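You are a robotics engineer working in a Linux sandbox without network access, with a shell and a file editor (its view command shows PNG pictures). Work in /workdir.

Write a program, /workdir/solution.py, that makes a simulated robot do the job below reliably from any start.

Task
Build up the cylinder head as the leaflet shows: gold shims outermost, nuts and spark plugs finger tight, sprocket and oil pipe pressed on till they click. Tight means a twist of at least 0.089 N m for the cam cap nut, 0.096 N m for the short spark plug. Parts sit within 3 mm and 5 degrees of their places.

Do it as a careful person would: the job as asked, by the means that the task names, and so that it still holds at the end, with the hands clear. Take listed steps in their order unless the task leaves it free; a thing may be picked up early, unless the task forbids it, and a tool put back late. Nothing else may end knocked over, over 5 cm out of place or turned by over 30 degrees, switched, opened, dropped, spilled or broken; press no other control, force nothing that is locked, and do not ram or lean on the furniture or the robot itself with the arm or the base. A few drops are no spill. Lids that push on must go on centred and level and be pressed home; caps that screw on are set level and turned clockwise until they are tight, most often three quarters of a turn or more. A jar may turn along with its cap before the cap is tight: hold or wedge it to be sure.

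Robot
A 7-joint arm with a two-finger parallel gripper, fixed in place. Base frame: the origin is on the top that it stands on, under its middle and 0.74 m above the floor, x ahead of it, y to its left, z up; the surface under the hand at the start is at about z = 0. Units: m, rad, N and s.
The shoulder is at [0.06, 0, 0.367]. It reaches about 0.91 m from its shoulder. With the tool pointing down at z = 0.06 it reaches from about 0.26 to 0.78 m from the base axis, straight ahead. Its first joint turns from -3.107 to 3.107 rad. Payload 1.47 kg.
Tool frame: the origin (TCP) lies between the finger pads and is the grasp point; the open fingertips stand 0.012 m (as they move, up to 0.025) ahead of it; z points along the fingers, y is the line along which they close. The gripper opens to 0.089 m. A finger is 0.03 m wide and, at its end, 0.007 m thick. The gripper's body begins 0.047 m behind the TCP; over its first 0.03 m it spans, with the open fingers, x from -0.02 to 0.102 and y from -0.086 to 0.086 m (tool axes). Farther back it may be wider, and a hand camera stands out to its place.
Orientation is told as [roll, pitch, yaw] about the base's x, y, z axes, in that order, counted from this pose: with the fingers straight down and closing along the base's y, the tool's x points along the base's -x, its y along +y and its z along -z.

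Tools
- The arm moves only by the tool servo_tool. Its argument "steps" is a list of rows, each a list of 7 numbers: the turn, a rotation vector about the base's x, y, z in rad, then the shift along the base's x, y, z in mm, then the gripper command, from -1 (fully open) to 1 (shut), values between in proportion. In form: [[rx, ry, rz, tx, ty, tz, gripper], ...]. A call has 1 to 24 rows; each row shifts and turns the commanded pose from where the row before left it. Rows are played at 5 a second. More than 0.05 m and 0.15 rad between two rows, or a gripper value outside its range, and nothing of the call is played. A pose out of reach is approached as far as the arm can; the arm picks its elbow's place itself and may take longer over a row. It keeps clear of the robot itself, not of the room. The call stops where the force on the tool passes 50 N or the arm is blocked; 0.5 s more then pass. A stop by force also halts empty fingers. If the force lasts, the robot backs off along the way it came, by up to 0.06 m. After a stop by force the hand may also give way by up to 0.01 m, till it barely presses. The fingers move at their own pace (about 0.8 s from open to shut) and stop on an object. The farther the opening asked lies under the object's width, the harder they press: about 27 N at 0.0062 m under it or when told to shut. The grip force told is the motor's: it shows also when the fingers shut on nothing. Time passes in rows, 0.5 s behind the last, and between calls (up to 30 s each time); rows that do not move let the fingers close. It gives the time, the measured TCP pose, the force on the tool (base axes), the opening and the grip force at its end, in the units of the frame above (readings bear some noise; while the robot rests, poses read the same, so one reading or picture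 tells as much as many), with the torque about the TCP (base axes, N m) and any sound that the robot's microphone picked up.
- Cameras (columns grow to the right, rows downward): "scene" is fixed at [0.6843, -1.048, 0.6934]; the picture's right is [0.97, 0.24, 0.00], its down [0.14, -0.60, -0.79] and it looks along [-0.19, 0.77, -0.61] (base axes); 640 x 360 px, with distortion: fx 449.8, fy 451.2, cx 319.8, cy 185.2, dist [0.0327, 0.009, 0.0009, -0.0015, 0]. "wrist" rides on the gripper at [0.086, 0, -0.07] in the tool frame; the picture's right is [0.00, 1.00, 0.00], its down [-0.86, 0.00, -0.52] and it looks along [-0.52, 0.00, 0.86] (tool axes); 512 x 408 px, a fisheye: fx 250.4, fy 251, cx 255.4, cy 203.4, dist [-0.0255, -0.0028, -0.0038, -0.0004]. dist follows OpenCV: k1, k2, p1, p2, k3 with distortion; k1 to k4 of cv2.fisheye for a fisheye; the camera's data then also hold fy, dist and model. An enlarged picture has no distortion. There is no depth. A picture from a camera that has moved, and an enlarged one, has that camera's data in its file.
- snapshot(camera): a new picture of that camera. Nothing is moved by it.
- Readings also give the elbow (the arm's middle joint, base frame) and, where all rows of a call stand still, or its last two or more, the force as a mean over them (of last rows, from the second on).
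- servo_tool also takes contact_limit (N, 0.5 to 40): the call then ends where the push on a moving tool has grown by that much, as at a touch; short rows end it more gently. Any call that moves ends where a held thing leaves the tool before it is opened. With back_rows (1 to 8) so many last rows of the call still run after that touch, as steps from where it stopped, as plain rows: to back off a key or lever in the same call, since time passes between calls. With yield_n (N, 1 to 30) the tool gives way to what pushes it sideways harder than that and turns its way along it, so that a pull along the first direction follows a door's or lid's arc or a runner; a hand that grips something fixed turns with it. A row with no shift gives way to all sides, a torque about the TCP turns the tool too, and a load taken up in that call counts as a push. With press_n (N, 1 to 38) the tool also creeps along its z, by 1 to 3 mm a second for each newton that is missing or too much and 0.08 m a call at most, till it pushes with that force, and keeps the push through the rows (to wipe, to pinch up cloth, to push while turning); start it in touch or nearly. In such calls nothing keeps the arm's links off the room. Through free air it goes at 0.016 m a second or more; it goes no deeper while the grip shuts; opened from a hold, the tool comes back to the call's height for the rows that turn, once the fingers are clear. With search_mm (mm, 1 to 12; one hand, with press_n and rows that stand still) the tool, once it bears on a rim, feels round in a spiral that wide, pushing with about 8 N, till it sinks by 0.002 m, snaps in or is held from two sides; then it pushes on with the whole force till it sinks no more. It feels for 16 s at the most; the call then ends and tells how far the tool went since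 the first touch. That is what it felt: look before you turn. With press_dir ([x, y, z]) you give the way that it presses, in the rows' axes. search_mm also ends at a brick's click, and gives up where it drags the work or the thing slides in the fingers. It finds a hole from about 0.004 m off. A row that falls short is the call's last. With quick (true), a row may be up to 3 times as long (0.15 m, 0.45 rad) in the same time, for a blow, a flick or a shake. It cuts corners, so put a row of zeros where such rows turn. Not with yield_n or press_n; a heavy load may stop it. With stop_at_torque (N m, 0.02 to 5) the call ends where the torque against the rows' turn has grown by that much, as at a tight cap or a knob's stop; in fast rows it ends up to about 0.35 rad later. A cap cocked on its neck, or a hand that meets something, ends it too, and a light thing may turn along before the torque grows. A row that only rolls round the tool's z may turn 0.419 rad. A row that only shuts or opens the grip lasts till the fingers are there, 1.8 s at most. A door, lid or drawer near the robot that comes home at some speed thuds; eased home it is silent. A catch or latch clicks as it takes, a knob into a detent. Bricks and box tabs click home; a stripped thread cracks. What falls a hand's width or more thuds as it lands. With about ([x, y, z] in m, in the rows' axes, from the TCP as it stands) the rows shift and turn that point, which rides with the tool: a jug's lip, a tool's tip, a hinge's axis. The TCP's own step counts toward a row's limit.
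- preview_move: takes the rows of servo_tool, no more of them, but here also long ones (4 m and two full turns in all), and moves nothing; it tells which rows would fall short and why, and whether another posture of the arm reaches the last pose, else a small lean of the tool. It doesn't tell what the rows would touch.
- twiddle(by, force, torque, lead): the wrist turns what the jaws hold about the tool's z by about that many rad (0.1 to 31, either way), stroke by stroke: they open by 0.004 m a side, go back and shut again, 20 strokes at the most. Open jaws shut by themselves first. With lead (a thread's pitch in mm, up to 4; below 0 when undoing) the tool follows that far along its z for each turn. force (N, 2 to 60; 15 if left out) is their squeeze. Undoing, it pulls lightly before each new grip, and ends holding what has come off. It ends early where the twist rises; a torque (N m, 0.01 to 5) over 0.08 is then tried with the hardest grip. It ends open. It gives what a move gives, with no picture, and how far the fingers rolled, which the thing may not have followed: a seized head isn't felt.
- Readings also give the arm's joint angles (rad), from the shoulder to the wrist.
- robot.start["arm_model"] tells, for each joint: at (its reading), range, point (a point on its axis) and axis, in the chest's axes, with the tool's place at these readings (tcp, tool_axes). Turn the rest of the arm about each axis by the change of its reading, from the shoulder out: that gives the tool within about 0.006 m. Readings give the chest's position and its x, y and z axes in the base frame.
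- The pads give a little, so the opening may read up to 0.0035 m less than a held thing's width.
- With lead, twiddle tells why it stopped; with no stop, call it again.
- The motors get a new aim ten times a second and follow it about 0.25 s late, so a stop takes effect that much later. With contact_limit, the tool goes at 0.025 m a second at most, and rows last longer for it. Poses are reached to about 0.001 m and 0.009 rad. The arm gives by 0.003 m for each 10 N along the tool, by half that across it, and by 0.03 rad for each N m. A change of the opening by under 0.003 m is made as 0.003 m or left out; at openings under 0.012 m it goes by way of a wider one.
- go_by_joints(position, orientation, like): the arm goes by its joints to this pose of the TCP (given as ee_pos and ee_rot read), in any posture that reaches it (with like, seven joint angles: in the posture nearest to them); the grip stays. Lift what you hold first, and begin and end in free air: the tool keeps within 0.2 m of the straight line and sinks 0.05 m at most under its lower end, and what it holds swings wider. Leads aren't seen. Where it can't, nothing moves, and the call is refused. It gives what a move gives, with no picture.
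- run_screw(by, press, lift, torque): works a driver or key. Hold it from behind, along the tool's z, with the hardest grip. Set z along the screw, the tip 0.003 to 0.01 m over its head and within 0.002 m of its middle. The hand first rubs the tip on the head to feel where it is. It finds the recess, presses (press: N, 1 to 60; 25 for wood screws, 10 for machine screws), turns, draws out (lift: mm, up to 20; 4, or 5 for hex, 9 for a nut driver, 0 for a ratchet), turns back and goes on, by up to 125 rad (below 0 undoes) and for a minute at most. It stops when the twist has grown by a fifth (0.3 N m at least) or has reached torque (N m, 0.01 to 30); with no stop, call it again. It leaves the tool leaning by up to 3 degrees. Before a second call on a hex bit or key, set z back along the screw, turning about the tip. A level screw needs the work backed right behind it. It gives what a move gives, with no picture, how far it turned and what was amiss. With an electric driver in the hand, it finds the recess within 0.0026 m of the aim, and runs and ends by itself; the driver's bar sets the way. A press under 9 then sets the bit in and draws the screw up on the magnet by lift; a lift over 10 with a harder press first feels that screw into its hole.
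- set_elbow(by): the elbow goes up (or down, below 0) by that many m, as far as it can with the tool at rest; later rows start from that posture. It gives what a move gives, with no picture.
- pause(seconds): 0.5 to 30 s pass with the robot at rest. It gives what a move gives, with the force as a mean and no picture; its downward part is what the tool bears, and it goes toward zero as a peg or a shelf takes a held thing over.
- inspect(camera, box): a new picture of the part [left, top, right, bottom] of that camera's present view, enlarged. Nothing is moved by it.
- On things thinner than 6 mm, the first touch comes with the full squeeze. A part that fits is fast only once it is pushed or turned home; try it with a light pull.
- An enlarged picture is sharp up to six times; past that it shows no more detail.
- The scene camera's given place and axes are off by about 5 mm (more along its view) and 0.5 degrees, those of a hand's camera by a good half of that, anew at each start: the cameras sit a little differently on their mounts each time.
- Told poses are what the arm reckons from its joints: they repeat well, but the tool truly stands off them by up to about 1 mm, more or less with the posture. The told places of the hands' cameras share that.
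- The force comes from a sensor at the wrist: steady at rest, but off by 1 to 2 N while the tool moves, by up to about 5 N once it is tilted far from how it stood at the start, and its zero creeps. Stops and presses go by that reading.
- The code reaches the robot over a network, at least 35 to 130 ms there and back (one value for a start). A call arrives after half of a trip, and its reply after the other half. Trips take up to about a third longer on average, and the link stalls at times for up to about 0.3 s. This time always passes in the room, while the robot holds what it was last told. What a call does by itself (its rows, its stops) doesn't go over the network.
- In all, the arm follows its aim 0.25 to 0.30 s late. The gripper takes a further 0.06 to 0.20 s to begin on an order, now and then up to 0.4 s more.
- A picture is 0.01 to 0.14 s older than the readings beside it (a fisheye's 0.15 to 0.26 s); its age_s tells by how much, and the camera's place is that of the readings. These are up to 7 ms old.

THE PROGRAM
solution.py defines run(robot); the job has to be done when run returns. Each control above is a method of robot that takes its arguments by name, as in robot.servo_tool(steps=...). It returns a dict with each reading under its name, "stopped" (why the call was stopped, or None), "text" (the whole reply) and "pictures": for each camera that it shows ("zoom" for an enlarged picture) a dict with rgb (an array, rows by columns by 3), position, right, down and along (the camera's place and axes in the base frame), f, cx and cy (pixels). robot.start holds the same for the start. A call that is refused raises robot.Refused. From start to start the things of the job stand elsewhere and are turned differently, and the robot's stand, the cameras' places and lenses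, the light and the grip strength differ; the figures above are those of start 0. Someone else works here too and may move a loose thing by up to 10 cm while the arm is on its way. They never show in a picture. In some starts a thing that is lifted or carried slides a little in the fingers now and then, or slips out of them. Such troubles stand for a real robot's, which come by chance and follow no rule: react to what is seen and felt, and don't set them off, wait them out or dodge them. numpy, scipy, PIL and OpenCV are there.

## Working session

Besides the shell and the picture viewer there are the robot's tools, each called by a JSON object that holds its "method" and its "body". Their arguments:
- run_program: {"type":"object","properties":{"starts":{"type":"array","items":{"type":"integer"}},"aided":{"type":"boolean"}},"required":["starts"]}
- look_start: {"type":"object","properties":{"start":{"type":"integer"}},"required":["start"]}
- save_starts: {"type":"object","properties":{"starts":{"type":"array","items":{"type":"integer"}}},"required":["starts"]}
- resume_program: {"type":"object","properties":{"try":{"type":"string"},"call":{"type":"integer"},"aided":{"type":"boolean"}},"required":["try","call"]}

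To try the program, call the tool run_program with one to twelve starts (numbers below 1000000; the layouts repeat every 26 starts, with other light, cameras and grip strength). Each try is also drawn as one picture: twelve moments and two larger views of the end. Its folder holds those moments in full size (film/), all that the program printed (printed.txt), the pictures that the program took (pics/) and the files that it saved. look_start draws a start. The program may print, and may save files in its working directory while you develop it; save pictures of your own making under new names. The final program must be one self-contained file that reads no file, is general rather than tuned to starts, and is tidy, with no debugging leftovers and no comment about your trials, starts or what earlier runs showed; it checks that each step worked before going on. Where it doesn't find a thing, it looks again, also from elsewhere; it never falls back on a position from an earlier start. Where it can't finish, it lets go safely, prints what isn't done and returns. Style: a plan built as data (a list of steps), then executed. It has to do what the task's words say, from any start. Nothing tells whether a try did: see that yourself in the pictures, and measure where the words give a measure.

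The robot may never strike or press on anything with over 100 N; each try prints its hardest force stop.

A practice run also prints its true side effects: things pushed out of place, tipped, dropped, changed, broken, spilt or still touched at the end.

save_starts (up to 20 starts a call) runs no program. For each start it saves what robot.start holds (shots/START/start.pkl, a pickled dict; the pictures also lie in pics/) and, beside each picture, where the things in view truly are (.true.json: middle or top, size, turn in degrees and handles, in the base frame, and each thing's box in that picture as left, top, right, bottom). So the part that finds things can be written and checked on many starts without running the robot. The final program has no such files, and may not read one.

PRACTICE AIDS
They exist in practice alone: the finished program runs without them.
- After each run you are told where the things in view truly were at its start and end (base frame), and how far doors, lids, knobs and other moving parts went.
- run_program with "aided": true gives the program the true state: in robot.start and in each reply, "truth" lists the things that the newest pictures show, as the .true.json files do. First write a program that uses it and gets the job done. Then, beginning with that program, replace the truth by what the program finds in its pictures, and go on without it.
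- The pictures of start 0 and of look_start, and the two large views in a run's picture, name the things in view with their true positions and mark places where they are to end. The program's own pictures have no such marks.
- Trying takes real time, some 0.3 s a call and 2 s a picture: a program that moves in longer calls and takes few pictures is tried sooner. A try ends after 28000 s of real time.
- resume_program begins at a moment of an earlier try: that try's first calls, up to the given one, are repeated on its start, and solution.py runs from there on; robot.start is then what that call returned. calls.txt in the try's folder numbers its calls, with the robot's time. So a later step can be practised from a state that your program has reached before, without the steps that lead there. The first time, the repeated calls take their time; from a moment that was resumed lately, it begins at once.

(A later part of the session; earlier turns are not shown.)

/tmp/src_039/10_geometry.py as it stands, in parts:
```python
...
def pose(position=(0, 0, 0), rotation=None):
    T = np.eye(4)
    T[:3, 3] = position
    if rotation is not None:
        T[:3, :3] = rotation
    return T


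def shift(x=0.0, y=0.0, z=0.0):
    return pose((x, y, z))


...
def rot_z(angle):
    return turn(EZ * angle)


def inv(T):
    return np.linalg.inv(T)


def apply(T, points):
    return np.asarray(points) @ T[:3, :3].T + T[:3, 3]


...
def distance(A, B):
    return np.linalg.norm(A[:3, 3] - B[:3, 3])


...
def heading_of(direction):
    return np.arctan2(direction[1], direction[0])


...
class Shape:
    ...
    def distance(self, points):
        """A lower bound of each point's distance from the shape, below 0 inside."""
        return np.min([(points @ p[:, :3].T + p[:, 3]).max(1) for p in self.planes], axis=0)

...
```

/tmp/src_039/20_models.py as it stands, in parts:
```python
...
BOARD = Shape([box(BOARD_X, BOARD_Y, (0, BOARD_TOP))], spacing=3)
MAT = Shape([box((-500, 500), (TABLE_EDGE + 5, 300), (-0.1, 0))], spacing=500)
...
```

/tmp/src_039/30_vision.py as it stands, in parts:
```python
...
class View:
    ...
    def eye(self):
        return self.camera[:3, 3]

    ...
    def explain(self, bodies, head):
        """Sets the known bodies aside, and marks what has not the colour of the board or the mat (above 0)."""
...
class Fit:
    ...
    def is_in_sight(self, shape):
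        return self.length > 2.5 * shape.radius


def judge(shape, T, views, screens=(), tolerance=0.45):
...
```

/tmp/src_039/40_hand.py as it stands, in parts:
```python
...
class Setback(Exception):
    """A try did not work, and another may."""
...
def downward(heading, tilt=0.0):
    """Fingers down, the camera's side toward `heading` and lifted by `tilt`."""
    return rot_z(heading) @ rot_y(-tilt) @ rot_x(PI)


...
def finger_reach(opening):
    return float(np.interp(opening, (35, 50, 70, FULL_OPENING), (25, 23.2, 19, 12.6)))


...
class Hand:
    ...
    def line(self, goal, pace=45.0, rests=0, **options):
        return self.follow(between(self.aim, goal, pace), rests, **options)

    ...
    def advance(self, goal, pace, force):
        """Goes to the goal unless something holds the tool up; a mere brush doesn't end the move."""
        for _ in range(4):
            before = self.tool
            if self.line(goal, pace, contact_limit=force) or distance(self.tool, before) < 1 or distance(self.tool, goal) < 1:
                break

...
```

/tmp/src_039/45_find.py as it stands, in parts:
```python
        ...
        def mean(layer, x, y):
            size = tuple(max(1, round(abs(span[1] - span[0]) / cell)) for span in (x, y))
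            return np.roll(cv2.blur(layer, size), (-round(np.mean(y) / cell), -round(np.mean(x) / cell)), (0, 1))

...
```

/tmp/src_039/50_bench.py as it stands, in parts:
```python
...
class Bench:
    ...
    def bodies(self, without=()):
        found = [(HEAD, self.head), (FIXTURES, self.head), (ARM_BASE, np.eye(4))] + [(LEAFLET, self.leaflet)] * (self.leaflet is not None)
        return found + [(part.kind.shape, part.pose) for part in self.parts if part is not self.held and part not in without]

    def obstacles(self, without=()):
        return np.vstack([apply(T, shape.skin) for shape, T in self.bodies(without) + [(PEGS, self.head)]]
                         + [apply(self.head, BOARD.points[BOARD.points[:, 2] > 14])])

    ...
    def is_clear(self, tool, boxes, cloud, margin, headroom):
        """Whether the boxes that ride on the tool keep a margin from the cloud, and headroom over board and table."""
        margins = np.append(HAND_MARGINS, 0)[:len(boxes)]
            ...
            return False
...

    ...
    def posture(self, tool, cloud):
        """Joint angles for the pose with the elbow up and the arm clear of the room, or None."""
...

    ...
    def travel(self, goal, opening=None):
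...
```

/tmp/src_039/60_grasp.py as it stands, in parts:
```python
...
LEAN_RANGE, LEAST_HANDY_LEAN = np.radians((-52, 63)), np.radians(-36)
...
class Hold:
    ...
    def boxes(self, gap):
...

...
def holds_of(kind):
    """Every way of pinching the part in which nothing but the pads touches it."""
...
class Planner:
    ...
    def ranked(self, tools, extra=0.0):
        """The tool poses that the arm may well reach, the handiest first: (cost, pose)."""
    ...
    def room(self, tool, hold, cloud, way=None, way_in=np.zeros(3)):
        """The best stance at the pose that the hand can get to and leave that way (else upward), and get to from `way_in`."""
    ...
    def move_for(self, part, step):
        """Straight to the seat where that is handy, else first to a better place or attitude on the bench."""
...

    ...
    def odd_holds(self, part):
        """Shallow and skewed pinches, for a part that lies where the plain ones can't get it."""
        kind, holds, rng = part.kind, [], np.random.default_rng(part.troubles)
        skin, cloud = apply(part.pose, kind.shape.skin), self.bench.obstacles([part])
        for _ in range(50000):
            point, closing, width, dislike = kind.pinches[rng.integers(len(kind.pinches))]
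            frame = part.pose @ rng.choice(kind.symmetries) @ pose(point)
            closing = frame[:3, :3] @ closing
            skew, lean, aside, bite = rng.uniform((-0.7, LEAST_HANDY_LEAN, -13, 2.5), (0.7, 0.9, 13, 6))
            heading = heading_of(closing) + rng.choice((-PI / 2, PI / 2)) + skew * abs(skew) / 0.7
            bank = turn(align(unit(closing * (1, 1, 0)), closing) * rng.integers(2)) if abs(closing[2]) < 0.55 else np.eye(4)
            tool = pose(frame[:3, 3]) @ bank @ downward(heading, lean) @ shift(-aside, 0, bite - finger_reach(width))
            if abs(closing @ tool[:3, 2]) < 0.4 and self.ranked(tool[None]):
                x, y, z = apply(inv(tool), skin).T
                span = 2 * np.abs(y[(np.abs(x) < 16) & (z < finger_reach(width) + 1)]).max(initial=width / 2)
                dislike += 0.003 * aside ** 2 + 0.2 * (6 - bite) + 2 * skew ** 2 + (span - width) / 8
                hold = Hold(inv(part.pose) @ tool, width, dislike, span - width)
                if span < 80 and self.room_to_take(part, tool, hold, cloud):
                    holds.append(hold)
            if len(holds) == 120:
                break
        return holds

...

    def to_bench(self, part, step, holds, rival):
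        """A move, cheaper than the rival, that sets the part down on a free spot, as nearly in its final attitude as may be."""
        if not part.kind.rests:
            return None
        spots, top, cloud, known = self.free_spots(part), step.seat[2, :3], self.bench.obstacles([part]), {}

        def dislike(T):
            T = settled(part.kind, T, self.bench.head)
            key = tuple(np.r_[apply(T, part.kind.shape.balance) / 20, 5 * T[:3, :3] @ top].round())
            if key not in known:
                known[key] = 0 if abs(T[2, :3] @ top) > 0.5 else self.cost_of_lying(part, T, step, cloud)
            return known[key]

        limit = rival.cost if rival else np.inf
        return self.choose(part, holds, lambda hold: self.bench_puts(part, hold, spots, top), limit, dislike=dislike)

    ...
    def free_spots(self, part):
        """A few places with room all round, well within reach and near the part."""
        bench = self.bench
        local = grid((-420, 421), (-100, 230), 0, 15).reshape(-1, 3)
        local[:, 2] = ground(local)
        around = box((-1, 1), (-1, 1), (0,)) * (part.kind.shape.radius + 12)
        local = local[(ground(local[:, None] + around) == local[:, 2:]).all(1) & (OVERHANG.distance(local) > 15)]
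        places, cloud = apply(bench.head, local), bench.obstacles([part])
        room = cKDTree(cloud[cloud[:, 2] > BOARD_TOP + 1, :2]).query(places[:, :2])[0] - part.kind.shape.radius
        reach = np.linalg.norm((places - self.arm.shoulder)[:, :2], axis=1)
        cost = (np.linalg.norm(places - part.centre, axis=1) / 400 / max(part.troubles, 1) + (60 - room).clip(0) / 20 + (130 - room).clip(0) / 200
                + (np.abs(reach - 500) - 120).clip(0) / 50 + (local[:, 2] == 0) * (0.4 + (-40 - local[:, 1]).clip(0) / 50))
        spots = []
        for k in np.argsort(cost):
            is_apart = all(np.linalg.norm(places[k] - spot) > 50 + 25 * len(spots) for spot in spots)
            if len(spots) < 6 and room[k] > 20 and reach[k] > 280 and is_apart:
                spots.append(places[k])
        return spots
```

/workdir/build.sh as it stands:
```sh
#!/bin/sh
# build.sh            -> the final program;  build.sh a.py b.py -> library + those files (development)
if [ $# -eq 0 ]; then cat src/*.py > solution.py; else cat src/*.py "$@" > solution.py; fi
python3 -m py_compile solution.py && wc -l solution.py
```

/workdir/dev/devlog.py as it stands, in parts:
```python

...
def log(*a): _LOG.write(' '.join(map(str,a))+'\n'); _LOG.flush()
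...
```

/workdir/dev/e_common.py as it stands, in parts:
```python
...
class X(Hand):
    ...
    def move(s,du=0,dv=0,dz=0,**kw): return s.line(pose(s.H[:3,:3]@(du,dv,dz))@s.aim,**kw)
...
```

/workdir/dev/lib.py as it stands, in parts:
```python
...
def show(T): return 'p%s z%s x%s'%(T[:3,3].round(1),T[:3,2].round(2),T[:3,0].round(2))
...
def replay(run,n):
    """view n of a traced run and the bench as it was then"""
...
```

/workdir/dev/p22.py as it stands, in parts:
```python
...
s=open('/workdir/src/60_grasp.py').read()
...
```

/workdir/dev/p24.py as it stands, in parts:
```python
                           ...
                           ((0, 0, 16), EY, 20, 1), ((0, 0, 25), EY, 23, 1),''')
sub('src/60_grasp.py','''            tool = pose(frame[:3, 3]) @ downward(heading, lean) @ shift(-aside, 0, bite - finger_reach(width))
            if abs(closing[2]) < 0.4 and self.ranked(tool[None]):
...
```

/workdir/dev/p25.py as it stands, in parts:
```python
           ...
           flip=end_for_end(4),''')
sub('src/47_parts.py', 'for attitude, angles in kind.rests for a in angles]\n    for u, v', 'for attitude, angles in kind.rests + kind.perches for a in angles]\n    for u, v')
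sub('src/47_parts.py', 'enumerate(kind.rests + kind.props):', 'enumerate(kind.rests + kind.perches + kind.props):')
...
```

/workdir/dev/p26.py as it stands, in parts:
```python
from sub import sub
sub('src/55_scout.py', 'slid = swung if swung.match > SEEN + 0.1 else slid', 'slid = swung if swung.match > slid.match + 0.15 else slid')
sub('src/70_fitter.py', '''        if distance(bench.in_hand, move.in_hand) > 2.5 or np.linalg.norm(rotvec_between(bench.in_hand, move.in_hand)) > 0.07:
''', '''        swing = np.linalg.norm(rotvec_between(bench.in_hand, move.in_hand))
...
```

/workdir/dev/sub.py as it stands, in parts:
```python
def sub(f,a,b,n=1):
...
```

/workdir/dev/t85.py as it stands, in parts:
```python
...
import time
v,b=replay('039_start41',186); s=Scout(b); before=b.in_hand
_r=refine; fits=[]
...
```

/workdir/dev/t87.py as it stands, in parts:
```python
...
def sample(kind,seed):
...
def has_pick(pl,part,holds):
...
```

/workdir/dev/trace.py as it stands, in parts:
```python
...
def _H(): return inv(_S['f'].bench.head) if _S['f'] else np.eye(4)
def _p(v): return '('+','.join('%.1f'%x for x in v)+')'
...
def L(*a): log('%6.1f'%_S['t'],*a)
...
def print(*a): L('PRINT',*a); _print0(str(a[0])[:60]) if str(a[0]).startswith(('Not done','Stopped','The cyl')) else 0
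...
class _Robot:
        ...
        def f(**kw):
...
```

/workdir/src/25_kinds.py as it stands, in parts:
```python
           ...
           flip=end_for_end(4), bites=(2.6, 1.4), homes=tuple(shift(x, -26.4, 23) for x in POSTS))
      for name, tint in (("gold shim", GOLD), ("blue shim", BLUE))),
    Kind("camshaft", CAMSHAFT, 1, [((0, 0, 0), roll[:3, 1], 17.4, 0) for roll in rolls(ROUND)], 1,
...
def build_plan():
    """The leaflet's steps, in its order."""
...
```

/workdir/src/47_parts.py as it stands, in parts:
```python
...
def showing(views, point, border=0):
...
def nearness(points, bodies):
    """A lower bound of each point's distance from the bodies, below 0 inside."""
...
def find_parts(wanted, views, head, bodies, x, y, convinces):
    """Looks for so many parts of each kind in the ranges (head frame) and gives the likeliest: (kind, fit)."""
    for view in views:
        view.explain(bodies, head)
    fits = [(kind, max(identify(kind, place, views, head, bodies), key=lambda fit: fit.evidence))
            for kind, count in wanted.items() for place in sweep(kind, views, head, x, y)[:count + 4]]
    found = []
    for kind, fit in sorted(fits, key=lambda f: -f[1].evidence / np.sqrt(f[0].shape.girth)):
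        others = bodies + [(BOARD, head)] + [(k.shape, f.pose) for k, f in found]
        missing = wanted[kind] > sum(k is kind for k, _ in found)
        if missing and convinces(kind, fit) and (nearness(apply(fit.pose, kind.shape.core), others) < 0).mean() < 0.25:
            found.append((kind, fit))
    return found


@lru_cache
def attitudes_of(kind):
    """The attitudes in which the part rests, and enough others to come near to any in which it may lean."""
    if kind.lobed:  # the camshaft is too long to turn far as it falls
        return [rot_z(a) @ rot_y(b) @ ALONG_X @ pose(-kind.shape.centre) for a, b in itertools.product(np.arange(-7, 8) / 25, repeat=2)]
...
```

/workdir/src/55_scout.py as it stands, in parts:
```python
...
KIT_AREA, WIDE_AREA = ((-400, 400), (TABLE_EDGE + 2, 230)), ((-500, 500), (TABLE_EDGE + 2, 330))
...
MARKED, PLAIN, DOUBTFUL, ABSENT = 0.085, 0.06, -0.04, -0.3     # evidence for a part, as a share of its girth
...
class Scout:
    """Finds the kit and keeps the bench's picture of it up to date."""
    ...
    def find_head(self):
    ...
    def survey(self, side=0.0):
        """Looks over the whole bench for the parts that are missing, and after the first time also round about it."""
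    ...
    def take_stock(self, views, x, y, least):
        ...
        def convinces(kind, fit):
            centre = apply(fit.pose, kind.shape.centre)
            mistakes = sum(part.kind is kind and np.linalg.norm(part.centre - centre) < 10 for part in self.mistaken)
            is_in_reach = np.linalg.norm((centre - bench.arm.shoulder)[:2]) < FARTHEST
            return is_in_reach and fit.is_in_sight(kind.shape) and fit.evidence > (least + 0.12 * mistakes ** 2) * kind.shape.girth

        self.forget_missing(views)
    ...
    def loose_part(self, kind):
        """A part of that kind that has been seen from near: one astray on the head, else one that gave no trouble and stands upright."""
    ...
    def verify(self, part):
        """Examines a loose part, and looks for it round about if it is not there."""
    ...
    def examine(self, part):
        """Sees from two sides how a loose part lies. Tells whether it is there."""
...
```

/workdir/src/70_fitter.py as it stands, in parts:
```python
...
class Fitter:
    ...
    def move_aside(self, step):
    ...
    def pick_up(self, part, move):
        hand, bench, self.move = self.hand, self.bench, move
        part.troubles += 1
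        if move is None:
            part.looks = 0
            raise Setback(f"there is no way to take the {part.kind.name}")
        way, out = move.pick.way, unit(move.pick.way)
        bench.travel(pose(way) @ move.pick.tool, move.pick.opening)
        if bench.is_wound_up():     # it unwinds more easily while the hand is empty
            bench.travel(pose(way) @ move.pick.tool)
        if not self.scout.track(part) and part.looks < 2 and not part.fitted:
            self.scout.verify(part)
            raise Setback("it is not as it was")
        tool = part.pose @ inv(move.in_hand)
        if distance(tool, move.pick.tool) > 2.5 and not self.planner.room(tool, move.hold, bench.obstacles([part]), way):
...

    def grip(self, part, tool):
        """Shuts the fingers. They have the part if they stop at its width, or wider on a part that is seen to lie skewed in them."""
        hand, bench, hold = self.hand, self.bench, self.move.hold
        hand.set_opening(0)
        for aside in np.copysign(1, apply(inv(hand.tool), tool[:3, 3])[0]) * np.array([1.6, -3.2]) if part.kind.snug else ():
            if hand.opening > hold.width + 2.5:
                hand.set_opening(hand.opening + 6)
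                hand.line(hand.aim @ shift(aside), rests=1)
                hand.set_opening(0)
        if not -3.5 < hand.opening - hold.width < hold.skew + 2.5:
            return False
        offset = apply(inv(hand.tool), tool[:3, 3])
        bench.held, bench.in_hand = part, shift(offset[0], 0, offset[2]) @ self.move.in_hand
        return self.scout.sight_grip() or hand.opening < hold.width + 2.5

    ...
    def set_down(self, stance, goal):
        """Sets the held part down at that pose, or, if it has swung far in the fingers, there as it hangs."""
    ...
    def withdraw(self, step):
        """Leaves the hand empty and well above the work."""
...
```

```bash
cd /workdir/dev; ls ../runs/040_start118/ov | sed -n 58,76p | tr '\n' ' '; cat > t88.py <<'EOF'
from lib import *
import lib,time
vs=[replay('040_start118',n) for n in range(66,76)]; b=vs[0][1]; views=[x[0] for x in vs]; s=Scout(b)
print([(p.kind.name,apply(inv(b.head),p.centre).round()) for p in b.parts if not p.fitted])
_i=identify
def idf(kind,place,*a,**k):
    fs=_i(kind,place,*a,**k); f=max(fs,key=lambda f:f.evidence)
    print(kind.name,apply(inv(b.head),apply(f.pose,kind.shape.centre)).round(),'z%.2f'%f.pose[2,2],'ev/g %.2f m %.2f'%(f.evidence/kind.shape.girth,f.match)); return fs
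lib.identify=idf
s.take_stock(views,*WIDE_AREA,DOUBTFUL)
print([(p.kind.name,apply(inv(b.head),p.centre).round()) for p in b.parts if not p.fitted])
lib.identify=_i
for n in (76,78,80):
    vs=[replay('040_start118',k) for k in (n,n+1)]; b=vs[0][1]; views=[x[0] for x in vs]
    b.parts=[p for p in b.parts if not (p.kind.name=='plug' and p.pose[2,2]>.9)]
    part=[p for p in b.parts if p.kind.name=='blue shim' and not p.fitted][0]
    it=iter(views); b.look=lambda *a,**k: next(it)
    print(Scout(b).examine(part), show(inv(b.head)@part.pose))
pl=Planner(b); m=pl.move_for(part,build_plan()[6]); print(m and (m.cost,m.to_seat))
EOF
python3 t88.py; python3 - <<'EOF'
import cv2
im=cv2.imread('/workdir/shots/14/pics/000_scene.png') if 0 else None
EOF
ls ../shots/14 ../shots/14/pics
```

```text
061_grip.jpg 062_search.jpg 063_search.jpg 064_search.jpg 065_search.jpg 066_stock.jpg 067_stock.jpg 068_examine.jpg 069_examine.jpg 070_examine.jpg 071_examine.jpg 072_examine.jpg 073_examine.jpg 074_examine.jpg 075_examine.jpg 076_examine.jpg 077_examine.jpg 078_examine.jpg 079_examine.jpg [('camshaft', array([ 19., 132.,  75.])), ('spacer', array([225.,   4.,  35.])), ('sprocket', array([290.,   4.,  48.])), ('oil pipe', array([250.,  98.,  47.])), ('gold shim', array([-211.,  -26.,   25.])), ('cap', array([-170.,  115.,   25.])), ('cap', array([-157.,   31.,   25.])), ('nut', array([-265.,   10.,   22.])), ('nut', array([-148., -144.,    6.])), ('nut', array([-330.,   38.,   22.])), ('nut', array([108., 162.,  21.])), ('plug', array([128., -61.,  24.]))]
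plug [169.  18.  25.] z0.00 ev/g 0.04 m 0.32
plug [176.  -5.  25.] z0.00 ev/g 0.00 m 0.00
plug [176.  21.  24.] z-0.15 ev/g -0.15 m 0.44
plug [-108.  -28.   25.] z0.00 ev/g 0.08 m 0.19
plug [-127.  263.   36.] z1.00 ev/g 0.04 m 0.44
blue shim [-124.  -22.   18.] z0.96 ev/g 0.83 m 0.87
blue shim [164.  15.  21.] z0.89 ev/g 0.06 m 0.48
blue shim [164.  10.  21.] z0.90 ev/g -0.15 m 0.33
[('camshaft', array([ 19., 132.,  75.])), ('spacer', array([225.,   4.,  35.])), ('sprocket', array([290.,   4.,  48.])), ('oil pipe', array([250.,  98.,  47.])), ('gold shim', array([-211.,  -26.,   25.])), ('cap', array([-170.,  115.,   25.])), ('cap', array([-157.,   31.,   25.])), ('nut', array([-265.,   10.,   22.])), ('nut', array([-148., -144.,    6.])), ('nut', array([-330.,   38.,   22.])), ('nut', array([108., 162.,  21.])), ('plug', array([128., -61.,  24.])), ('blue shim', array([-124.,  -22.,   18.])), ('plug', array([-127.,  263.,   36.]))]
True p[-124.   -21.8   17.2] z[ 0.3  -0.29  0.91] x[ 0.61 -0.67 -0.41]
True p[-124.1  -21.9   15.2] z[-0. -0.  1.] x[ 0.01 -1.   -0.  ]
True p[-123.9  -21.9   15.4] z[-0. -0.  1.] x[ 0.01 -1.   -0.  ]
(np.float64(0.9399009273577714), True)
../shots/14:
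pics
start.pkl

../shots/14/pics:
000_scene.json
000_scene.png
000_scene.true.json
000_wrist.json
000_wrist.png
000_wrist.true.json
```

```bash
cd /workdir/dev; cat > p27.py <<'EOF'
from sub import sub
sub('src/47_parts.py','''    found = []
    for kind, fit in sorted(fits, key=lambda f: -f[1].evidence / np.sqrt(f[0].shape.girth)):
        others = bodies + [(BOARD, head)] + [(k.shape, f.pose) for k, f in found]
        missing = wanted[kind] > sum(k is kind for k, _ in found)
        if missing and convinces(kind, fit) and (nearness(apply(fit.pose, kind.shape.core), others) < 0).mean() < 0.25:
            found.append((kind, fit))
    return found
''','''    found = []
    for kind, fit in sorted(fits, key=lambda f: -f[1].evidence / np.sqrt(f[0].shape.girth)):
        shape, others = kind.shape, bodies + [(k.shape, f.pose) for k, f in found]
        missing = wanted[kind] > sum(k is kind for k, _ in found)
        if missing and convinces(kind, fit) and (nearness(apply(fit.pose, shape.core), others + [(BOARD, head)]) < 0).mean() < 0.25:
            if found and nearness(apply(fit.pose, shape.skin), others[len(bodies):]).min() < 15:  # its looks may be a neighbour's
                near = showing(views, apply(fit.pose, shape.centre), -10)
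                for view in near:
                    view.explain(others, head)
                fit = judge(shape, fit.pose, near, others)
            found += [(kind, fit)] * bool(convinces(kind, fit))
    return found
''')
sub('src/60_grasp.py','''            skew, lean, aside, bite = rng.uniform((-0.7, LEAST_HANDY_LEAN, -13, 2.5), (0.7, 0.9, 13, 6))
''','''            skew, lean, aside, bite = rng.uniform((-0.7, LEAST_HANDY_LEAN, -13, 0.62 * min(kind.bites)), (0.7, 0.9, 13, 0.86 * max(kind.bites)))
''')
sub('src/60_grasp.py','''    def to_bench(self, part, step, holds, rival):
''','''    def to_drag(self, part):
        """A stance in which the shut fingertips bear on top of the part, and the way along which they can drag it toward the open."""
        bench, shape, hold = self.bench, part.kind.shape, Hold(np.eye(4), 0)
        cloud, skin, weight = bench.obstacles([part]), apply(part.pose, shape.skin), apply(part.pose, shape.balance)
        top = np.append(weight[:2], skin[np.linalg.norm((skin - weight)[:, :2], axis=1) < 15, 2].max())
        tools = np.array([pose(top) @ downward(heading, np.radians(lean)) @ shift(edge, 0, -finger_reach(0))
                          for heading in headings(360, 15) for lean in range(-50, 61, 10)
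                          for edge in ([np.copysign(15, lean)] if lean else (-12, 0, 12))])
        stances = list(filter(None, (self.room(tool, hold, cloud) for _, tool in self.ranked(tools))))
        tall = cloud[cloud[:, 2] > skin[:, 2].min() + 3]

        def crampedness(way):
            gaps = np.linalg.norm((tall - weight - way)[:, :2], axis=1) - 0.3 * (tall[:, 2] - skin[:, 2].min()).clip(0, 80)
            return (abs(np.linalg.norm((weight + way - self.arm.shoulder)[:2]) - 500) - 120).clip(0) / 5 - min(gaps.min(), 60)

        for way in sorted((rot_z(a)[:3, 0] * length for a in headings(360, 15) for length in (30, 55)), key=crampedness):
            swept = (skin + np.linspace(0, way, 9)[1:, None]).reshape(-1, 3)
            if (nearness(swept, bench.bodies([part]) + [(BOARD, bench.head)]) < -1.5).any() or MAT.distance(apply(inv(bench.head), swept * (1, 1, 0))).max() > 1:
                continue
            for stance in sorted(stances, key=lambda stance: stance.cost):
                path = [pose(share * way) @ stance.tool for share in (1, 0.67, 0.33, 0)]
                if all(self.room(T, hold, cloud) for T in path[:3]) and all(bench.posture(T, cloud) is not None for T in path[::3]):
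                    return stance, way
        raise Setback(f"there is no way to take or move the {part.kind.name}")

    def to_bench(self, part, step, holds, rival):
''')
sub('src/60_grasp.py','''            if len(spots) < 6 and''','''            if len(spots) < 6 + min(part.troubles, 4) and''')
sub('src/70_fitter.py','''            part.looks = 0
            raise Setback(f"there is no way to take the {part.kind.name}")
''','''            self.work_free(part)
            raise Setback(f"the {part.kind.name} could not be taken where it lay")
''')
sub('src/70_fitter.py','''    def grip(self, part, tool):
''','''    def work_free(self, part):
        """Makes sure that the things which hem a part in are really there, and if so drags it out from among them."""
        hand, bench, part.looks = self.hand, self.bench, 0
        unproven = [other for other in bench.parts
                    if other is not part and not (other.looks or other.fitted) and np.linalg.norm(other.centre - part.centre) < 120]
        if not all(map(self.scout.verify, unproven)) or part.fitted or part.troubles < 2:
            return
        stance, way = self.planner.to_drag(part)
        bench.travel(pose(stance.way) @ stance.tool, 0)
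        hand.line(pose(0.15 * stance.way) @ stance.tool, 5, contact_limit=4)
        hand.advance(shift(z=-4) @ stance.tool, 2, 3)
        hand.line(pose(way) @ hand.aim, 3, press_n=4, press_dir=[0, 0, -1])
        hand.aim, part.pose = hand.tool, pose(way) @ part.pose
        hand.line(pose(stance.way) @ hand.aim, rests=1)

    def grip(self, part, tool):
''')
EOF
python3 p27.py; sed -i 's/range(66,76)/range(66,68)/; s/\*WIDE_AREA,DOUBTFUL/(-225,75),(-164,136),PLAIN/' t88.py; python3 t88.py | head -14; grep -n "def \|class " ../src/10_geometry.py; cat t25.py | head -40
```

```text
[('camshaft', array([ 19., 132.,  75.])), ('spacer', array([225.,   4.,  35.])), ('sprocket', array([290.,   4.,  48.])), ('oil pipe', array([250.,  98.,  47.])), ('gold shim', array([-211.,  -26.,   25.])), ('cap', array([-170.,  115.,   25.])), ('cap', array([-157.,   31.,   25.])), ('nut', array([-265.,   10.,   22.])), ('nut', array([-148., -144.,    6.])), ('nut', array([-330.,   38.,   22.])), ('nut', array([108., 162.,  21.])), ('plug', array([128., -61.,  24.]))]
plug [-120.  -21.   51.] z1.00 ev/g 0.33 m 0.37
blue shim [-124.  -22.   22.] z0.92 ev/g 0.73 m 0.92
[('camshaft', array([ 19., 132.,  75.])), ('spacer', array([225.,   4.,  35.])), ('sprocket', array([290.,   4.,  48.])), ('oil pipe', array([250.,  98.,  47.])), ('gold shim', array([-211.,  -26.,   25.])), ('cap', array([-170.,  115.,   25.])), ('cap', array([-157.,   31.,   25.])), ('nut', array([-265.,   10.,   22.])), ('nut', array([-148., -144.,    6.])), ('nut', array([-330.,   38.,   22.])), ('nut', array([108., 162.,  21.])), ('plug', array([128., -61.,  24.])), ('blue shim', array([-124.,  -22.,   22.]))]
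True p[-124.   -21.8   17.2] z[ 0.3  -0.29  0.91] x[ 0.61 -0.67 -0.41]
True p[-124.1  -21.9   15.2] z[-0. -0.  1.] x[ 0.01 -1.   -0.  ]
True p[-123.9  -21.9   15.4] z[-0. -0.  1.] x[ 0.01 -1.   -0.  ]
(np.float64(0.9399009273577714), True)
19:def unit(v):
23:def wrap(angle):
27:def pose(position=(0, 0, 0), rotation=None):
35:def shift(x=0.0, y=0.0, z=0.0):
39:def turn(rotvec):
48:def rot_x(angle):
52:def rot_y(angle):
56:def rot_z(angle):
60:def inv(T):
64:def apply(T, points):
68:def turned_about(T, point, rotvec):
72:def rotvec_between(A, B):
77:def align(a, b):
83:def distance(A, B):
87:def nearest_to(T, poses):
92:def levelled(T):
96:def heading_of(direction):
100:def box(x, y, z):
104:def grid(x, y, z, spacing):
109:def lathe(profile, sides=24):
115:def rod(z0, z1, radius, sides=24):
119:def prism(outline, z0, z1):
123:def ring(centre, radius, normal=EZ, span=(0, 2 * PI)):
130:def frame_mark(x, y, z):
135:class Shape:
138:    def __init__(self, solids, marks=(), spacing=1.5, cut=None):
170:    def distance(self, points):
174:    def hides(self, points, eye, margin=-0.25):
188:    def edges_seen_from(self, eye):
195:    def core(self):
202:    def skin(self):
from t20 import *
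for s in map(int,sys.argv[1:]):
    d,H,vs,bodies=setup(s); t=time.time()
    F=find_parts({KINDS[n]:KINDS[n].count for n in ('plug','tappet','nut','cap')},vs,H,bodies,(-400,400),(-170,230))
    out=[]
    for k,f in sorted(F,key=lambda f:f[0].name):
        tr=[t for t in things(s) if t['name'].split()[-1]==k.name]
        c=apply(f.pose,k.shape.centre); tilt=np.degrees(np.arccos(f.pose[2,2].clip(-1,1)))
        m=[t for t in tr if np.linalg.norm(np.array(t['centre'])*1000-c)<12]
        e,dt=(np.linalg.norm(np.array(m[0]['centre'])*1000-c),tilt-m[0]['tilt']) if m else (0,0)
        out.append('%s%.0f%s'%(k.name[0],f.evidence,('' if e<2.5 and abs(dt)<4 else '*e%.0f,t%d'%(e,dt)) if m else '(%d,%d,%d t%d)'%(*apply(inv(H),c),tilt)))
    print(s,len(F),'%.0fs'%(time.time()-t),' '.join(out),flush=True)
    pickle.dump([(k.name,f.pose) for k,f in F],open(f'/workdir/v/parts{s}.pkl','wb'))
```

```bash
cd /workdir/dev; cat > t89.py <<'EOF'
from lib import *
import lib
_i=identify
def idf(kind,place,*a,**k):
    fs=_i(kind,place,*a,**k); f=max(fs,key=lambda f:f.evidence)
    print(kind.name,apply(inv(b.head),apply(f.pose,kind.shape.centre)).round(),'z%.2f'%f.pose[2,2],'ev/g %.2f m %.2f'%(f.evidence/kind.shape.girth,f.match)); return fs
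lib.identify=idf
for rng in (range(189,191),range(191,201),range(209,219)):
    vs=[replay('039_start41',n) for n in rng]; b=vs[0][1]; views=[x[0] for x in vs]; s=Scout(b); b.parts=[p for p in b.parts if p.fitted]
    s.take_stock(views,*(WIDE_AREA if len(views)>2 else ((-576,-276),(-170,115))),DOUBTFUL if len(views)>2 else PLAIN); print()
EOF
python3 t89.py; cat > t90.py <<'EOF'
from t87 import *
for kind,seed in [('nut',5),('blue shim',16),('blue shim',38),('plug',5),('blue shim',0),('blue shim',4),('blue shim',14),('blue shim',35),('blue shim',36),('blue shim',37),('blue shim',52),('tappet',4),('tappet',5),('tappet',22),('tappet',35),('tappet',36),('tappet',37)][int(sys.argv[1])::2]:
    run,b,step,part=sample(kind,seed); pl=Planner(b); out=[kind,seed,apply(inv(b.head),part.centre).round()]
    for k in range(4):
        t=time.time()
        st=has_pick(pl,part,holds_of(part.kind)) or has_pick(pl,part,pl.odd_holds(part))
        if st: out+=['PICK %.1f'%st.cost]; break
        t=time.time()
        try: stance,way=pl.to_drag(part)
        except Setback: out+=['NO DRAG %.0fs'%(time.time()-t)]; break
        part.pose=pose(way)@part.pose; out+=['->',apply(inv(b.head),part.centre).round(),'lean %d'%np.degrees(np.arctan2(stance.tool[2,0],-stance.tool[2,2])),'c%.1f %.0fs'%(stance.cost,time.time()-t)]
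    print(*out,flush=True)
EOF
export OMP_NUM_THREADS=1 OPENBLAS_NUM_THREADS=1
(timeout 500 python3 t90.py 0 > /tmp/a.txt 2>&1 &) ; timeout 500 python3 t90.py 1 > /tmp/b.txt 2>&1; sleep 5; cat /tmp/a.txt /tmp/b.txt
```

```text
plug [-427.  -31.   36.] z1.00 ev/g 0.61 m 0.81

plug [-428.  -31.   36.] z1.00 ev/g 0.57 m 0.65
plug [259. 278.  10.] z-0.00 ev/g 0.03 m 0.30

plug [-428.  -32.   36.] z1.00 ev/g 0.48 m 0.59
plug [251. 273.  14.] z-0.30 ev/g 0.05 m 0.37

nut 5 [128.  -0.  21.] NO DRAG 2s
blue shim 38 [-81.  63.  17.] PICK 3.2
blue shim 0 [  7. 116.  17.] NO DRAG 1s
blue shim 14 [ 69. 141.  17.] NO DRAG 1s
blue shim 36 [-26. 117.  17.] NO DRAG 1s
blue shim 52 [ 31. 140.  17.] NO DRAG 1s
tappet 5 [-12. 142.  27.] NO DRAG 3s
tappet 35 [ -3. 130.  27.] NO DRAG 3s
blue shim 16 [  74. -109.   17.] PICK 0.7
plug 5 [124.   8.  25.] NO DRAG 4s
blue shim 4 [ 29. 120.  17.] NO DRAG 1s
blue shim 35 [ -3. 130.  17.] NO DRAG 1s
blue shim 37 [ -6. 144.  17.] NO DRAG 1s
tappet 4 [ 20. 145.  28.] NO DRAG 2s
tappet 22 [ -3. 146.  27.] NO DRAG 2s
tappet 36 [-26. 117.  27.] NO DRAG 2s
```

```bash
cd /workdir/dev; python3 - <<'EOF'
from sub import sub
sub('src/60_grasp.py','''(self.room(tool, hold, cloud) for _, tool in self.ranked(tools))''','''(self.room(tool, hold, cloud, -60 * tool[:3, 2]) for _, tool in self.ranked(tools))''')
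sub('src/60_grasp.py','''all(self.room(T, hold, cloud) for T in path[:3])''','''all(self.room(T, hold, cloud, stance.way) for T in path[:3])''')
sub('src/55_scout.py','''            return is_in_reach and fit.is_in_sight(kind.shape) and fit.evidence > (least + 0.12 * mistakes ** 2) * kind.shape.girth
''','''            is_odd = bool(kind.perches) and fit.pose[2, 2] > 0.9 and fit.match < 0.5
            return is_in_reach and not is_odd and fit.is_in_sight(kind.shape) and fit.evidence > (least + 0.12 * mistakes ** 2) * kind.shape.girth
''')
EOF
cat > t91.py <<'EOF'
from t87 import *
for kind,seed in [('nut',5),('plug',5),('blue shim',0),('blue shim',14),('blue shim',52),('tappet',5)]:
    run,b,step,part=sample(kind,seed); pl=Planner(b); self=pl
    bench, shape, hold = self.bench, part.kind.shape, Hold(np.eye(4), 0)
    cloud, skin, weight = bench.obstacles([part]), apply(part.pose, shape.skin), apply(part.pose, shape.balance)
    top = np.append(weight[:2], skin[np.linalg.norm((skin - weight)[:, :2], axis=1) < 15, 2].max())
    tools = np.array([pose(top) @ downward(heading, np.radians(lean)) @ shift(edge, 0, -finger_reach(0))
                          for heading in headings(360, 15) for lean in range(-50, 61, 10)
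                          for edge in ([np.copysign(15, lean)] if lean else (-12, 0, 12))])
    R=self.ranked(tools)
    clear=[t for _,t in R if bench.is_clear(t,hold.boxes(2),cloud,-4,-4)]
    stances = list(filter(None, (self.room(tool, hold, cloud,-60*tool[:3,2]) for _, tool in R)))
    free=0
    for way in (rot_z(a)[:3, 0] * length for a in headings(360, 15) for length in (30, 55)):
        swept = (skin + np.linspace(0, way, 9)[1:, None]).reshape(-1, 3)
        free+=not((nearness(swept, bench.bodies([part]) + [(BOARD, bench.head)]) < -1.5).any() or MAT.distance(apply(inv(bench.head), swept * (1, 1, 0))).max() > 1)
    print(kind,seed,run,'r%.0f'%np.linalg.norm((part.centre-b.arm.shoulder)[:2]),'head',b.head[:2,3].round(),'%.0f'%np.degrees(heading_of(b.head[:,0])),'leaflet',apply(inv(b.head),b.leaflet[:3,3]).round(),len(R),len(clear),len(stances),free)
EOF
python3 t91.py
```

```text
nut 5 039_start49 r632 head [592.  15.] 45 leaflet [ 14. 251.   5.] 263 6 4 29
plug 5 039_start49 r624 head [592.  15.] 45 leaflet [ 14. 251.   5.] 263 1 1 26
blue shim 0 039_start37 r439 head [457. 330.] 90 leaflet [ 66. 238.   5.] 319 0 0 33
blue shim 14 040_start111 r326 head [370. 360.] -180 leaflet [-66. 270.   5.] 303 0 0 28
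blue shim 52 039_start51 r415 head [408. 329.] 90 leaflet [ 42. 206.   5.] 322 0 0 26
tappet 5 039_start49 r437 head [592.  15.] 45 leaflet [ 14. 251.   5.] 322 0 0 32
```

```bash
cd /workdir/dev; cat only.py onlycfg.py; cat > dragtest.py <<'EOF'

def run(robot):
    plan, fitter = build_plan(), Fitter(robot)
    try:
        fitter.scout.find_head(); fitter.scout.survey(); b=fitter.bench
        # lay a shim on the board first
        step=plan[4]; part=fitter.scout.loose_part(step.kind)
        fitter.pick_up(part, fitter.planner.move_aside(part, step)); fitter.set_down(fitter.move.put, fitter.move.put.tool @ fitter.move.in_hand)
        parts=[part]
        for name in ('nut','tappet','cap','plug'):
            ps=sorted([p for p in b.parts if p.kind.name==name],key=lambda p:p.pose[2,2]**2)
            parts+=[ps[0]]+[ps[-1]]*(name in('nut','tappet'))
        for part in parts:
            try:
                if not fitter.scout.verify(part): continue
                for o in b.parts: o.looks=o.looks or 1
                part.troubles=2; c=part.centre; z=part.pose[2,2]; t=_time.time()
                fitter.work_free(part); want=part.centre; F=fitter.hand.force
                ok=fitter.scout.verify(part)
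                if not ok: part=min((p for p in b.parts if p.kind is part.kind),key=lambda p:np.linalg.norm(p.centre-want))
                L('DRAG',part.kind.name,'z%.1f'%z,_p(apply(_H(),c)),'wanted',_p(want-c),'got',_p(part.centre-c),'z%.1f'%part.pose[2,2],ok,'%.0fs'%(_time.time()-t))
            except Setback as e: L('DRAG',part.kind.name,e)
    except Exception: log(_tb.format_exc())
    fitter.withdraw(plan[0])
EOF
cd ..; tail -12 dev/trace.py; ./build.sh dev/devlog.py dev/trace.py dev/dragtest.py; cd dev; sed -i "s/^for kind,seed in \[.*\]\[int/for kind,seed in [('nut',5),('plug',5)][int/" t90.py; python3 t90.py 0; python3 t90.py 1
```

```text
_bp0=build_plan
def build_plan(): return [_bp0()[i] for i in ONLY]
ONLY=[8]
        if k not in('inspect',): return x
        def f(**kw):
            r=x(**kw); _S['truth']=r.get('truth'); return r
        return f
def _init(s,robot): _init0(s,_Robot(robot)); _S['f']=s
Fitter.__init__=_init
_run0=run
def run(robot):
    log(_os.getcwd())
    try: _run0(robot)
    except Exception: log(_tb.format_exc()); _print0('DEV CRASH')
    finally: L('END real %.0fs'%(_time.time()-_T0))
2546 solution.py
nut 5 [128.  -0.  21.] -> [142.  53.  21.] lean 40 c0.2 1s PICK 1.3
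plug 5 [124.   8.  25.] -> [172.  36.  25.] lean 59 c0.2 1s PICK 0.5
```

{"method": "run_program", "body": {"starts": [14,7], "aided": true}}

```text
start 14: the program ran to its end; ended at 330 s after 148 calls; force stops 0; side effects: none; picture: runs/041_start14/film.png
truly, at the start (base frame, m): bucket tappet middle [0.311, 0.124, 0.013], turned 90.0 degrees; gold valve shim middle [0.535, 0.025, 0.025], turned 90.0 degrees; bucket tappet middle [0.574, -0.028, 0.012], turned -156.0 degrees; blue valve shim middle [0.535, 0.072, 0.025], turned 90.0 degrees; bucket tappet middle [0.65, 0.285, 0.012], turned 171.0 degrees; blue valve shim middle [0.535, 0.166, 0.025], turned 90.0 degrees; bucket tappet middle [0.347, 0.345, 0.027], turned 10.0 degrees; gold valve shim middle [0.535, 0.119, 0.025], turned 90.0 degrees; twin camshaft middle [0.377, 0.349, 0.075], turned -1.0 degrees; cam bearing cap middle [0.477, 0.173, 0.025], turned -31.0 degrees; cam bearing cap middle [0.393, 0.16, 0.025], turned 135.0 degrees; thrust spacer middle [0.505, 0.555, 0.035], turned -180.0 degrees; cam cap nut middle [0.498, 0.064, 0.022], turned 143.0 degrees; cam cap nut middle [0.47, -0.001, 0.022], turned 96.0 degrees; cam cap nut middle [0.653, 0.181, 0.007], turned -88.0 degrees; cam cap nut middle [0.346, 0.438, 0.022], turned -108.0 degrees
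truly, at the end (base frame, m): bucket tappet middle [0.258, 0.123, 0.013], turned 91.0 degrees; gold valve shim middle [0.639, 0.15, 0.011], turned 98.0 degrees; bucket tappet middle [0.574, -0.028, 0.012], turned -156.0 degrees; blue valve shim middle [0.535, 0.072, 0.025], turned 90.0 degrees; bucket tappet middle [0.65, 0.285, 0.012], turned 171.0 degrees; blue valve shim middle [0.535, 0.166, 0.025], turned 90.0 degrees; bucket tappet middle [0.308, 0.321, 0.014], turned 103.0 degrees; gold valve shim middle [0.535, 0.119, 0.025], turned 90.0 degrees; twin camshaft middle [0.377, 0.349, 0.075], turned -1.0 degrees; cam bearing cap middle [0.477, 0.173, 0.025], turned -31.0 degrees; cam bearing cap middle [0.406, 0.113, 0.025], turned 135.0 degrees; thrust spacer middle [0.505, 0.555, 0.035], turned -180.0 degrees; cam cap nut middle [0.498, 0.064, 0.022], turned 143.0 degrees; cam cap nut middle [0.464, -0.026, 0.007], turned -17.0 degrees; cam cap nut middle [0.668, 0.207, 0.007], turned -106.0 degrees; cam cap nut middle [0.346, 0.438, 0.022], turned -108.0 degrees

start 7: the program ran to its end; ended at 350 s after 164 calls; force stops 0; side effects: none; picture: runs/041_start7/film.png
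truly, at the start (base frame, m): bucket tappet middle [0.486, 0.278, 0.027], turned -92.0 degrees; gold valve shim middle [0.675, 0.385, 0.025], turned 180.0 degrees; bucket tappet middle [0.405, 0.271, 0.027], turned -92.0 degrees; blue valve shim middle [0.628, 0.385, 0.025], turned 180.0 degrees; bucket tappet middle [0.643, 0.457, 0.027], turned 143.0 degrees; blue valve shim middle [0.534, 0.385, 0.025], turned 180.0 degrees; bucket tappet middle [0.321, 0.274, 0.027], turned -140.0 degrees; gold valve shim middle [0.581, 0.385, 0.025], turned 180.0 degrees; twin camshaft middle [0.352, 0.227, 0.075], turned -3.0 degrees; cam bearing cap middle [0.663, 0.208, 0.025], turned 86.0 degrees; cam bearing cap middle [0.603, 0.244, 0.025], turned 91.0 degrees; thrust spacer middle [0.145, 0.355, 0.035], turned -90.0 degrees; cam cap nut middle [0.722, 0.265, 0.007], turned 103.0 degrees; cam cap nut middle [0.731, 0.3, 0.007], turned -35.0 degrees; cam cap nut middle [0.52, 0.461, 0.022], turned -20.0 degrees; cam cap nut middle [0.237, 0.175, 0.007], turned -56.0 degrees
truly, at the end (base frame, m): bucket tappet middle [0.513, 0.269, 0.027], turned -94.0 degrees; gold valve shim middle [-0.042, 0.422, 0.002], turned -97.0 degrees; bucket tappet middle [0.377, 0.276, 0.027], turned -89.0 degrees; blue valve shim middle [0.628, 0.385, 0.025], turned 180.0 degrees; bucket tappet middle [0.643, 0.457, 0.027], turned 143.0 degrees; blue valve shim middle [0.534, 0.385, 0.025], turned 180.0 degrees; bucket tappet middle [0.321, 0.274, 0.027], turned -140.0 degrees; gold valve shim middle [0.581, 0.385, 0.025], turned 180.0 degrees; twin camshaft middle [0.352, 0.227, 0.075], turned 74.0 degrees; cam bearing cap middle [0.622, 0.168, 0.009], turned 88.0 degrees; cam bearing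 cap middle [0.603, 0.244, 0.025], turned 91.0 degrees; thrust spacer middle [0.145, 0.355, 0.035], turned 90.0 degrees; cam cap nut middle [0.767, 0.242, 0.007], turned 83.0 degrees; cam cap nut middle [0.782, 0.313, 0.007], turned -36.0 degrees; cam cap nut middle [0.52, 0.461, 0.022], turned -20.0 degrees; cam cap nut middle [0.237, 0.175, 0.007], turned -56.0 degrees
```

```bash
cd /workdir; for s in 14 7; do grep "DRAG\|said\|Trace\|Error" runs/041_start$s/log.txt | cut -c1-200; done
```

```text
  85.0    said ['stopped in row 15: TOUCH'] at (-179.9,-99.7,40.4) F (-0.0,-0.4,0.8) w22.0
  86.1    said ['stopped in row 1: TOUCH'] at (-180.0,-99.7,40.4) F (-0.2,-0.1,0.7) w22.0
 111.2    said ['stopped in row 7: TOUCH'] at (-178.1,-111.5,43.2) F (-0.2,-0.3,0.7) w0.0
 112.4    said ['stopped in row 2: TOUCH'] at (-178.1,-111.0,43.2) F (-0.0,-0.2,0.4) w0.0
 123.5 DRAG gold shim z1.0 (-180.9,-99.5,16.9) wanted (30.0,0.0,0.0) got (29.5,0.2,-9.7) z0.9 True 44s
 156.5 DRAG nut z0.0 (-150.0,-144.3,6.5) wanted (15.0,26.0,0.0) got (15.8,25.7,-0.1) z0.0 True 36s
 182.7    said ['stopped in row 7: TOUCH'] at (-331.1,25.8,52.3) F (-0.1,-0.1,0.5) w0.0
 183.9    said ['stopped in row 2: TOUCH'] at (-331.1,26.2,52.3) F (0.0,0.0,0.6) w0.0
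 203.6 DRAG nut z1.0 (-331.7,39.2,21.4) wanted (-27.5,-47.6,0.0) got (-5.5,-25.0,-14.9) z0.0 False 62s
 228.4    said ['stopped in row 7: TOUCH'] at (-208.3,198.0,54.4) F (-0.4,0.2,0.3) w0.0
 229.5    said ['stopped in row 2: TOUCH'] at (-208.1,197.9,54.4) F (-0.5,0.2,0.1) w0.0
 240.8 DRAG tappet z0.0 (-205.8,197.2,13.5) wanted (-55.0,0.0,0.0) got (-53.3,-0.9,-0.1) z0.0 True 43s
 260.4    said ['stopped in row 7: TOUCH'] at (12.5,172.4,63.2) F (-0.1,-0.2,0.3) w0.0
 261.4    said ['stopped in row 2: TOUCH'] at (12.5,172.4,63.2) F (-0.2,-0.2,0.4) w0.0
 272.1 DRAG tappet z1.0 (15.5,160.4,27.1) wanted (-47.6,-27.5,0.0) got (-39.6,-24.8,-13.6) z0.0 True 35s
 298.1    said ['stopped in row 7: TOUCH'] at (-163.9,104.2,58.3) F (-0.2,0.2,0.5) w0.0
 299.2    said ['stopped in row 2: TOUCH'] at (-164.1,104.6,58.3) F (-0.1,0.2,0.1) w0.0
 312.1 DRAG cap z1.0 (-170.2,115.2,24.5) wanted (14.2,-53.1,0.0) got (12.9,-47.3,-0.1) z1.0 True 54s
 320.0 DRAG plug there is no way to take or move the plug
  89.9    said ['stopped in row 15: TOUCH'] at (419.0,-39.6,25.8) F (0.3,-0.2,0.7) w22.0
  91.0    said ['stopped in row 1: TOUCH'] at (419.1,-39.6,25.9) F (0.1,-0.1,0.5) w22.0
 116.2    said ['stopped in row 7: TOUCH'] at (421.7,-50.5,28.3) F (-0.1,-0.6,0.3) w0.0
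 117.2    said ['stopped in row 2: TOUCH'] at (421.6,-50.4,28.3) F (-0.2,-0.4,0.3) w0.0
 127.7 DRAG gold shim z1.0 (418.7,-39.0,2.0) wanted (7.8,29.0,0.0) got (7.0,23.9,0.1) z1.0 True 43s
 150.4    said ['stopped in row 7: TOUCH'] at (-356.5,91.4,40.9) F (0.0,-0.1,0.4) w0.0
 151.6    said ['stopped in row 2: TOUCH'] at (-356.7,91.1,40.9) F (0.2,-0.6,0.6) w0.0
 163.8 DRAG nut z0.0 (-351.9,92.7,6.6) wanted (47.6,-27.5,0.0) got (44.9,-22.9,-0.1) z0.0 True 33s
 182.0    said ['stopped in row 7: TOUCH'] at (-361.2,56.4,41.3) F (0.0,-0.5,1.2) w0.0
 183.3    said ['stopped in row 2: TOUCH'] at (-360.9,56.9,41.2) F (-0.1,-0.4,1.5) w0.0
 195.8 DRAG nut z1.0 (-361.1,57.2,6.9) wanted (53.1,14.2,0.0) got (50.1,13.6,-0.0) z1.0 True 32s
 213.5    said ['stopped in row 7: TOUCH'] at (-33.1,75.1,63.3) F (0.0,-0.3,0.1) w0.0
 214.7    said ['stopped in row 2: TOUCH'] at (-32.2,74.9,63.0) F (-0.3,-0.1,0.4) w0.0
 226.7 DRAG tappet z1.0 (-35.4,87.1,27.0) wanted (-29.0,7.8,0.0) got (-28.4,5.8,-0.0) z1.0 True 34s
 249.7    said ['stopped in row 7: TOUCH'] at (-127.1,73.3,63.4) F (0.4,-0.7,0.8) w0.0
 250.9    said ['stopped in row 2: TOUCH'] at (-126.9,73.8,63.2) F (0.1,-0.5,0.7) w0.0
 261.4 DRAG tappet z1.0 (-116.5,79.9,27.1) wanted (29.0,-7.8,0.0) got (26.6,-9.2,-0.1) z1.0 True 37s
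 287.2    said ['stopped in row 7: TOUCH'] at (-304.4,147.3,58.3) F (-0.3,-0.0,0.7) w0.0
 288.4    said ['stopped in row 2: TOUCH'] at (-304.4,147.1,58.3) F (0.3,-0.1,0.5) w0.0
 300.5 DRAG cap z1.0 (-293.2,149.9,24.6) wanted (-38.9,-38.9,0.0) got (-40.3,-39.6,-15.6) z-0.0 True 49s
 326.1    said ['stopped in row 7: TOUCH'] at (140.5,-87.0,59.8) F (0.0,-0.1,0.2) w0.0
 327.3    said ['stopped in row 3: TOUCH'] at (140.7,-86.6,59.7) F (0.1,0.4,0.2) w0.0
 346.7 DRAG plug z-0.0 (150.8,-69.8,24.3) wanted (0.0,55.0,0.0) got (-8.5,19.9,3.0) z0.1 False 59s
```

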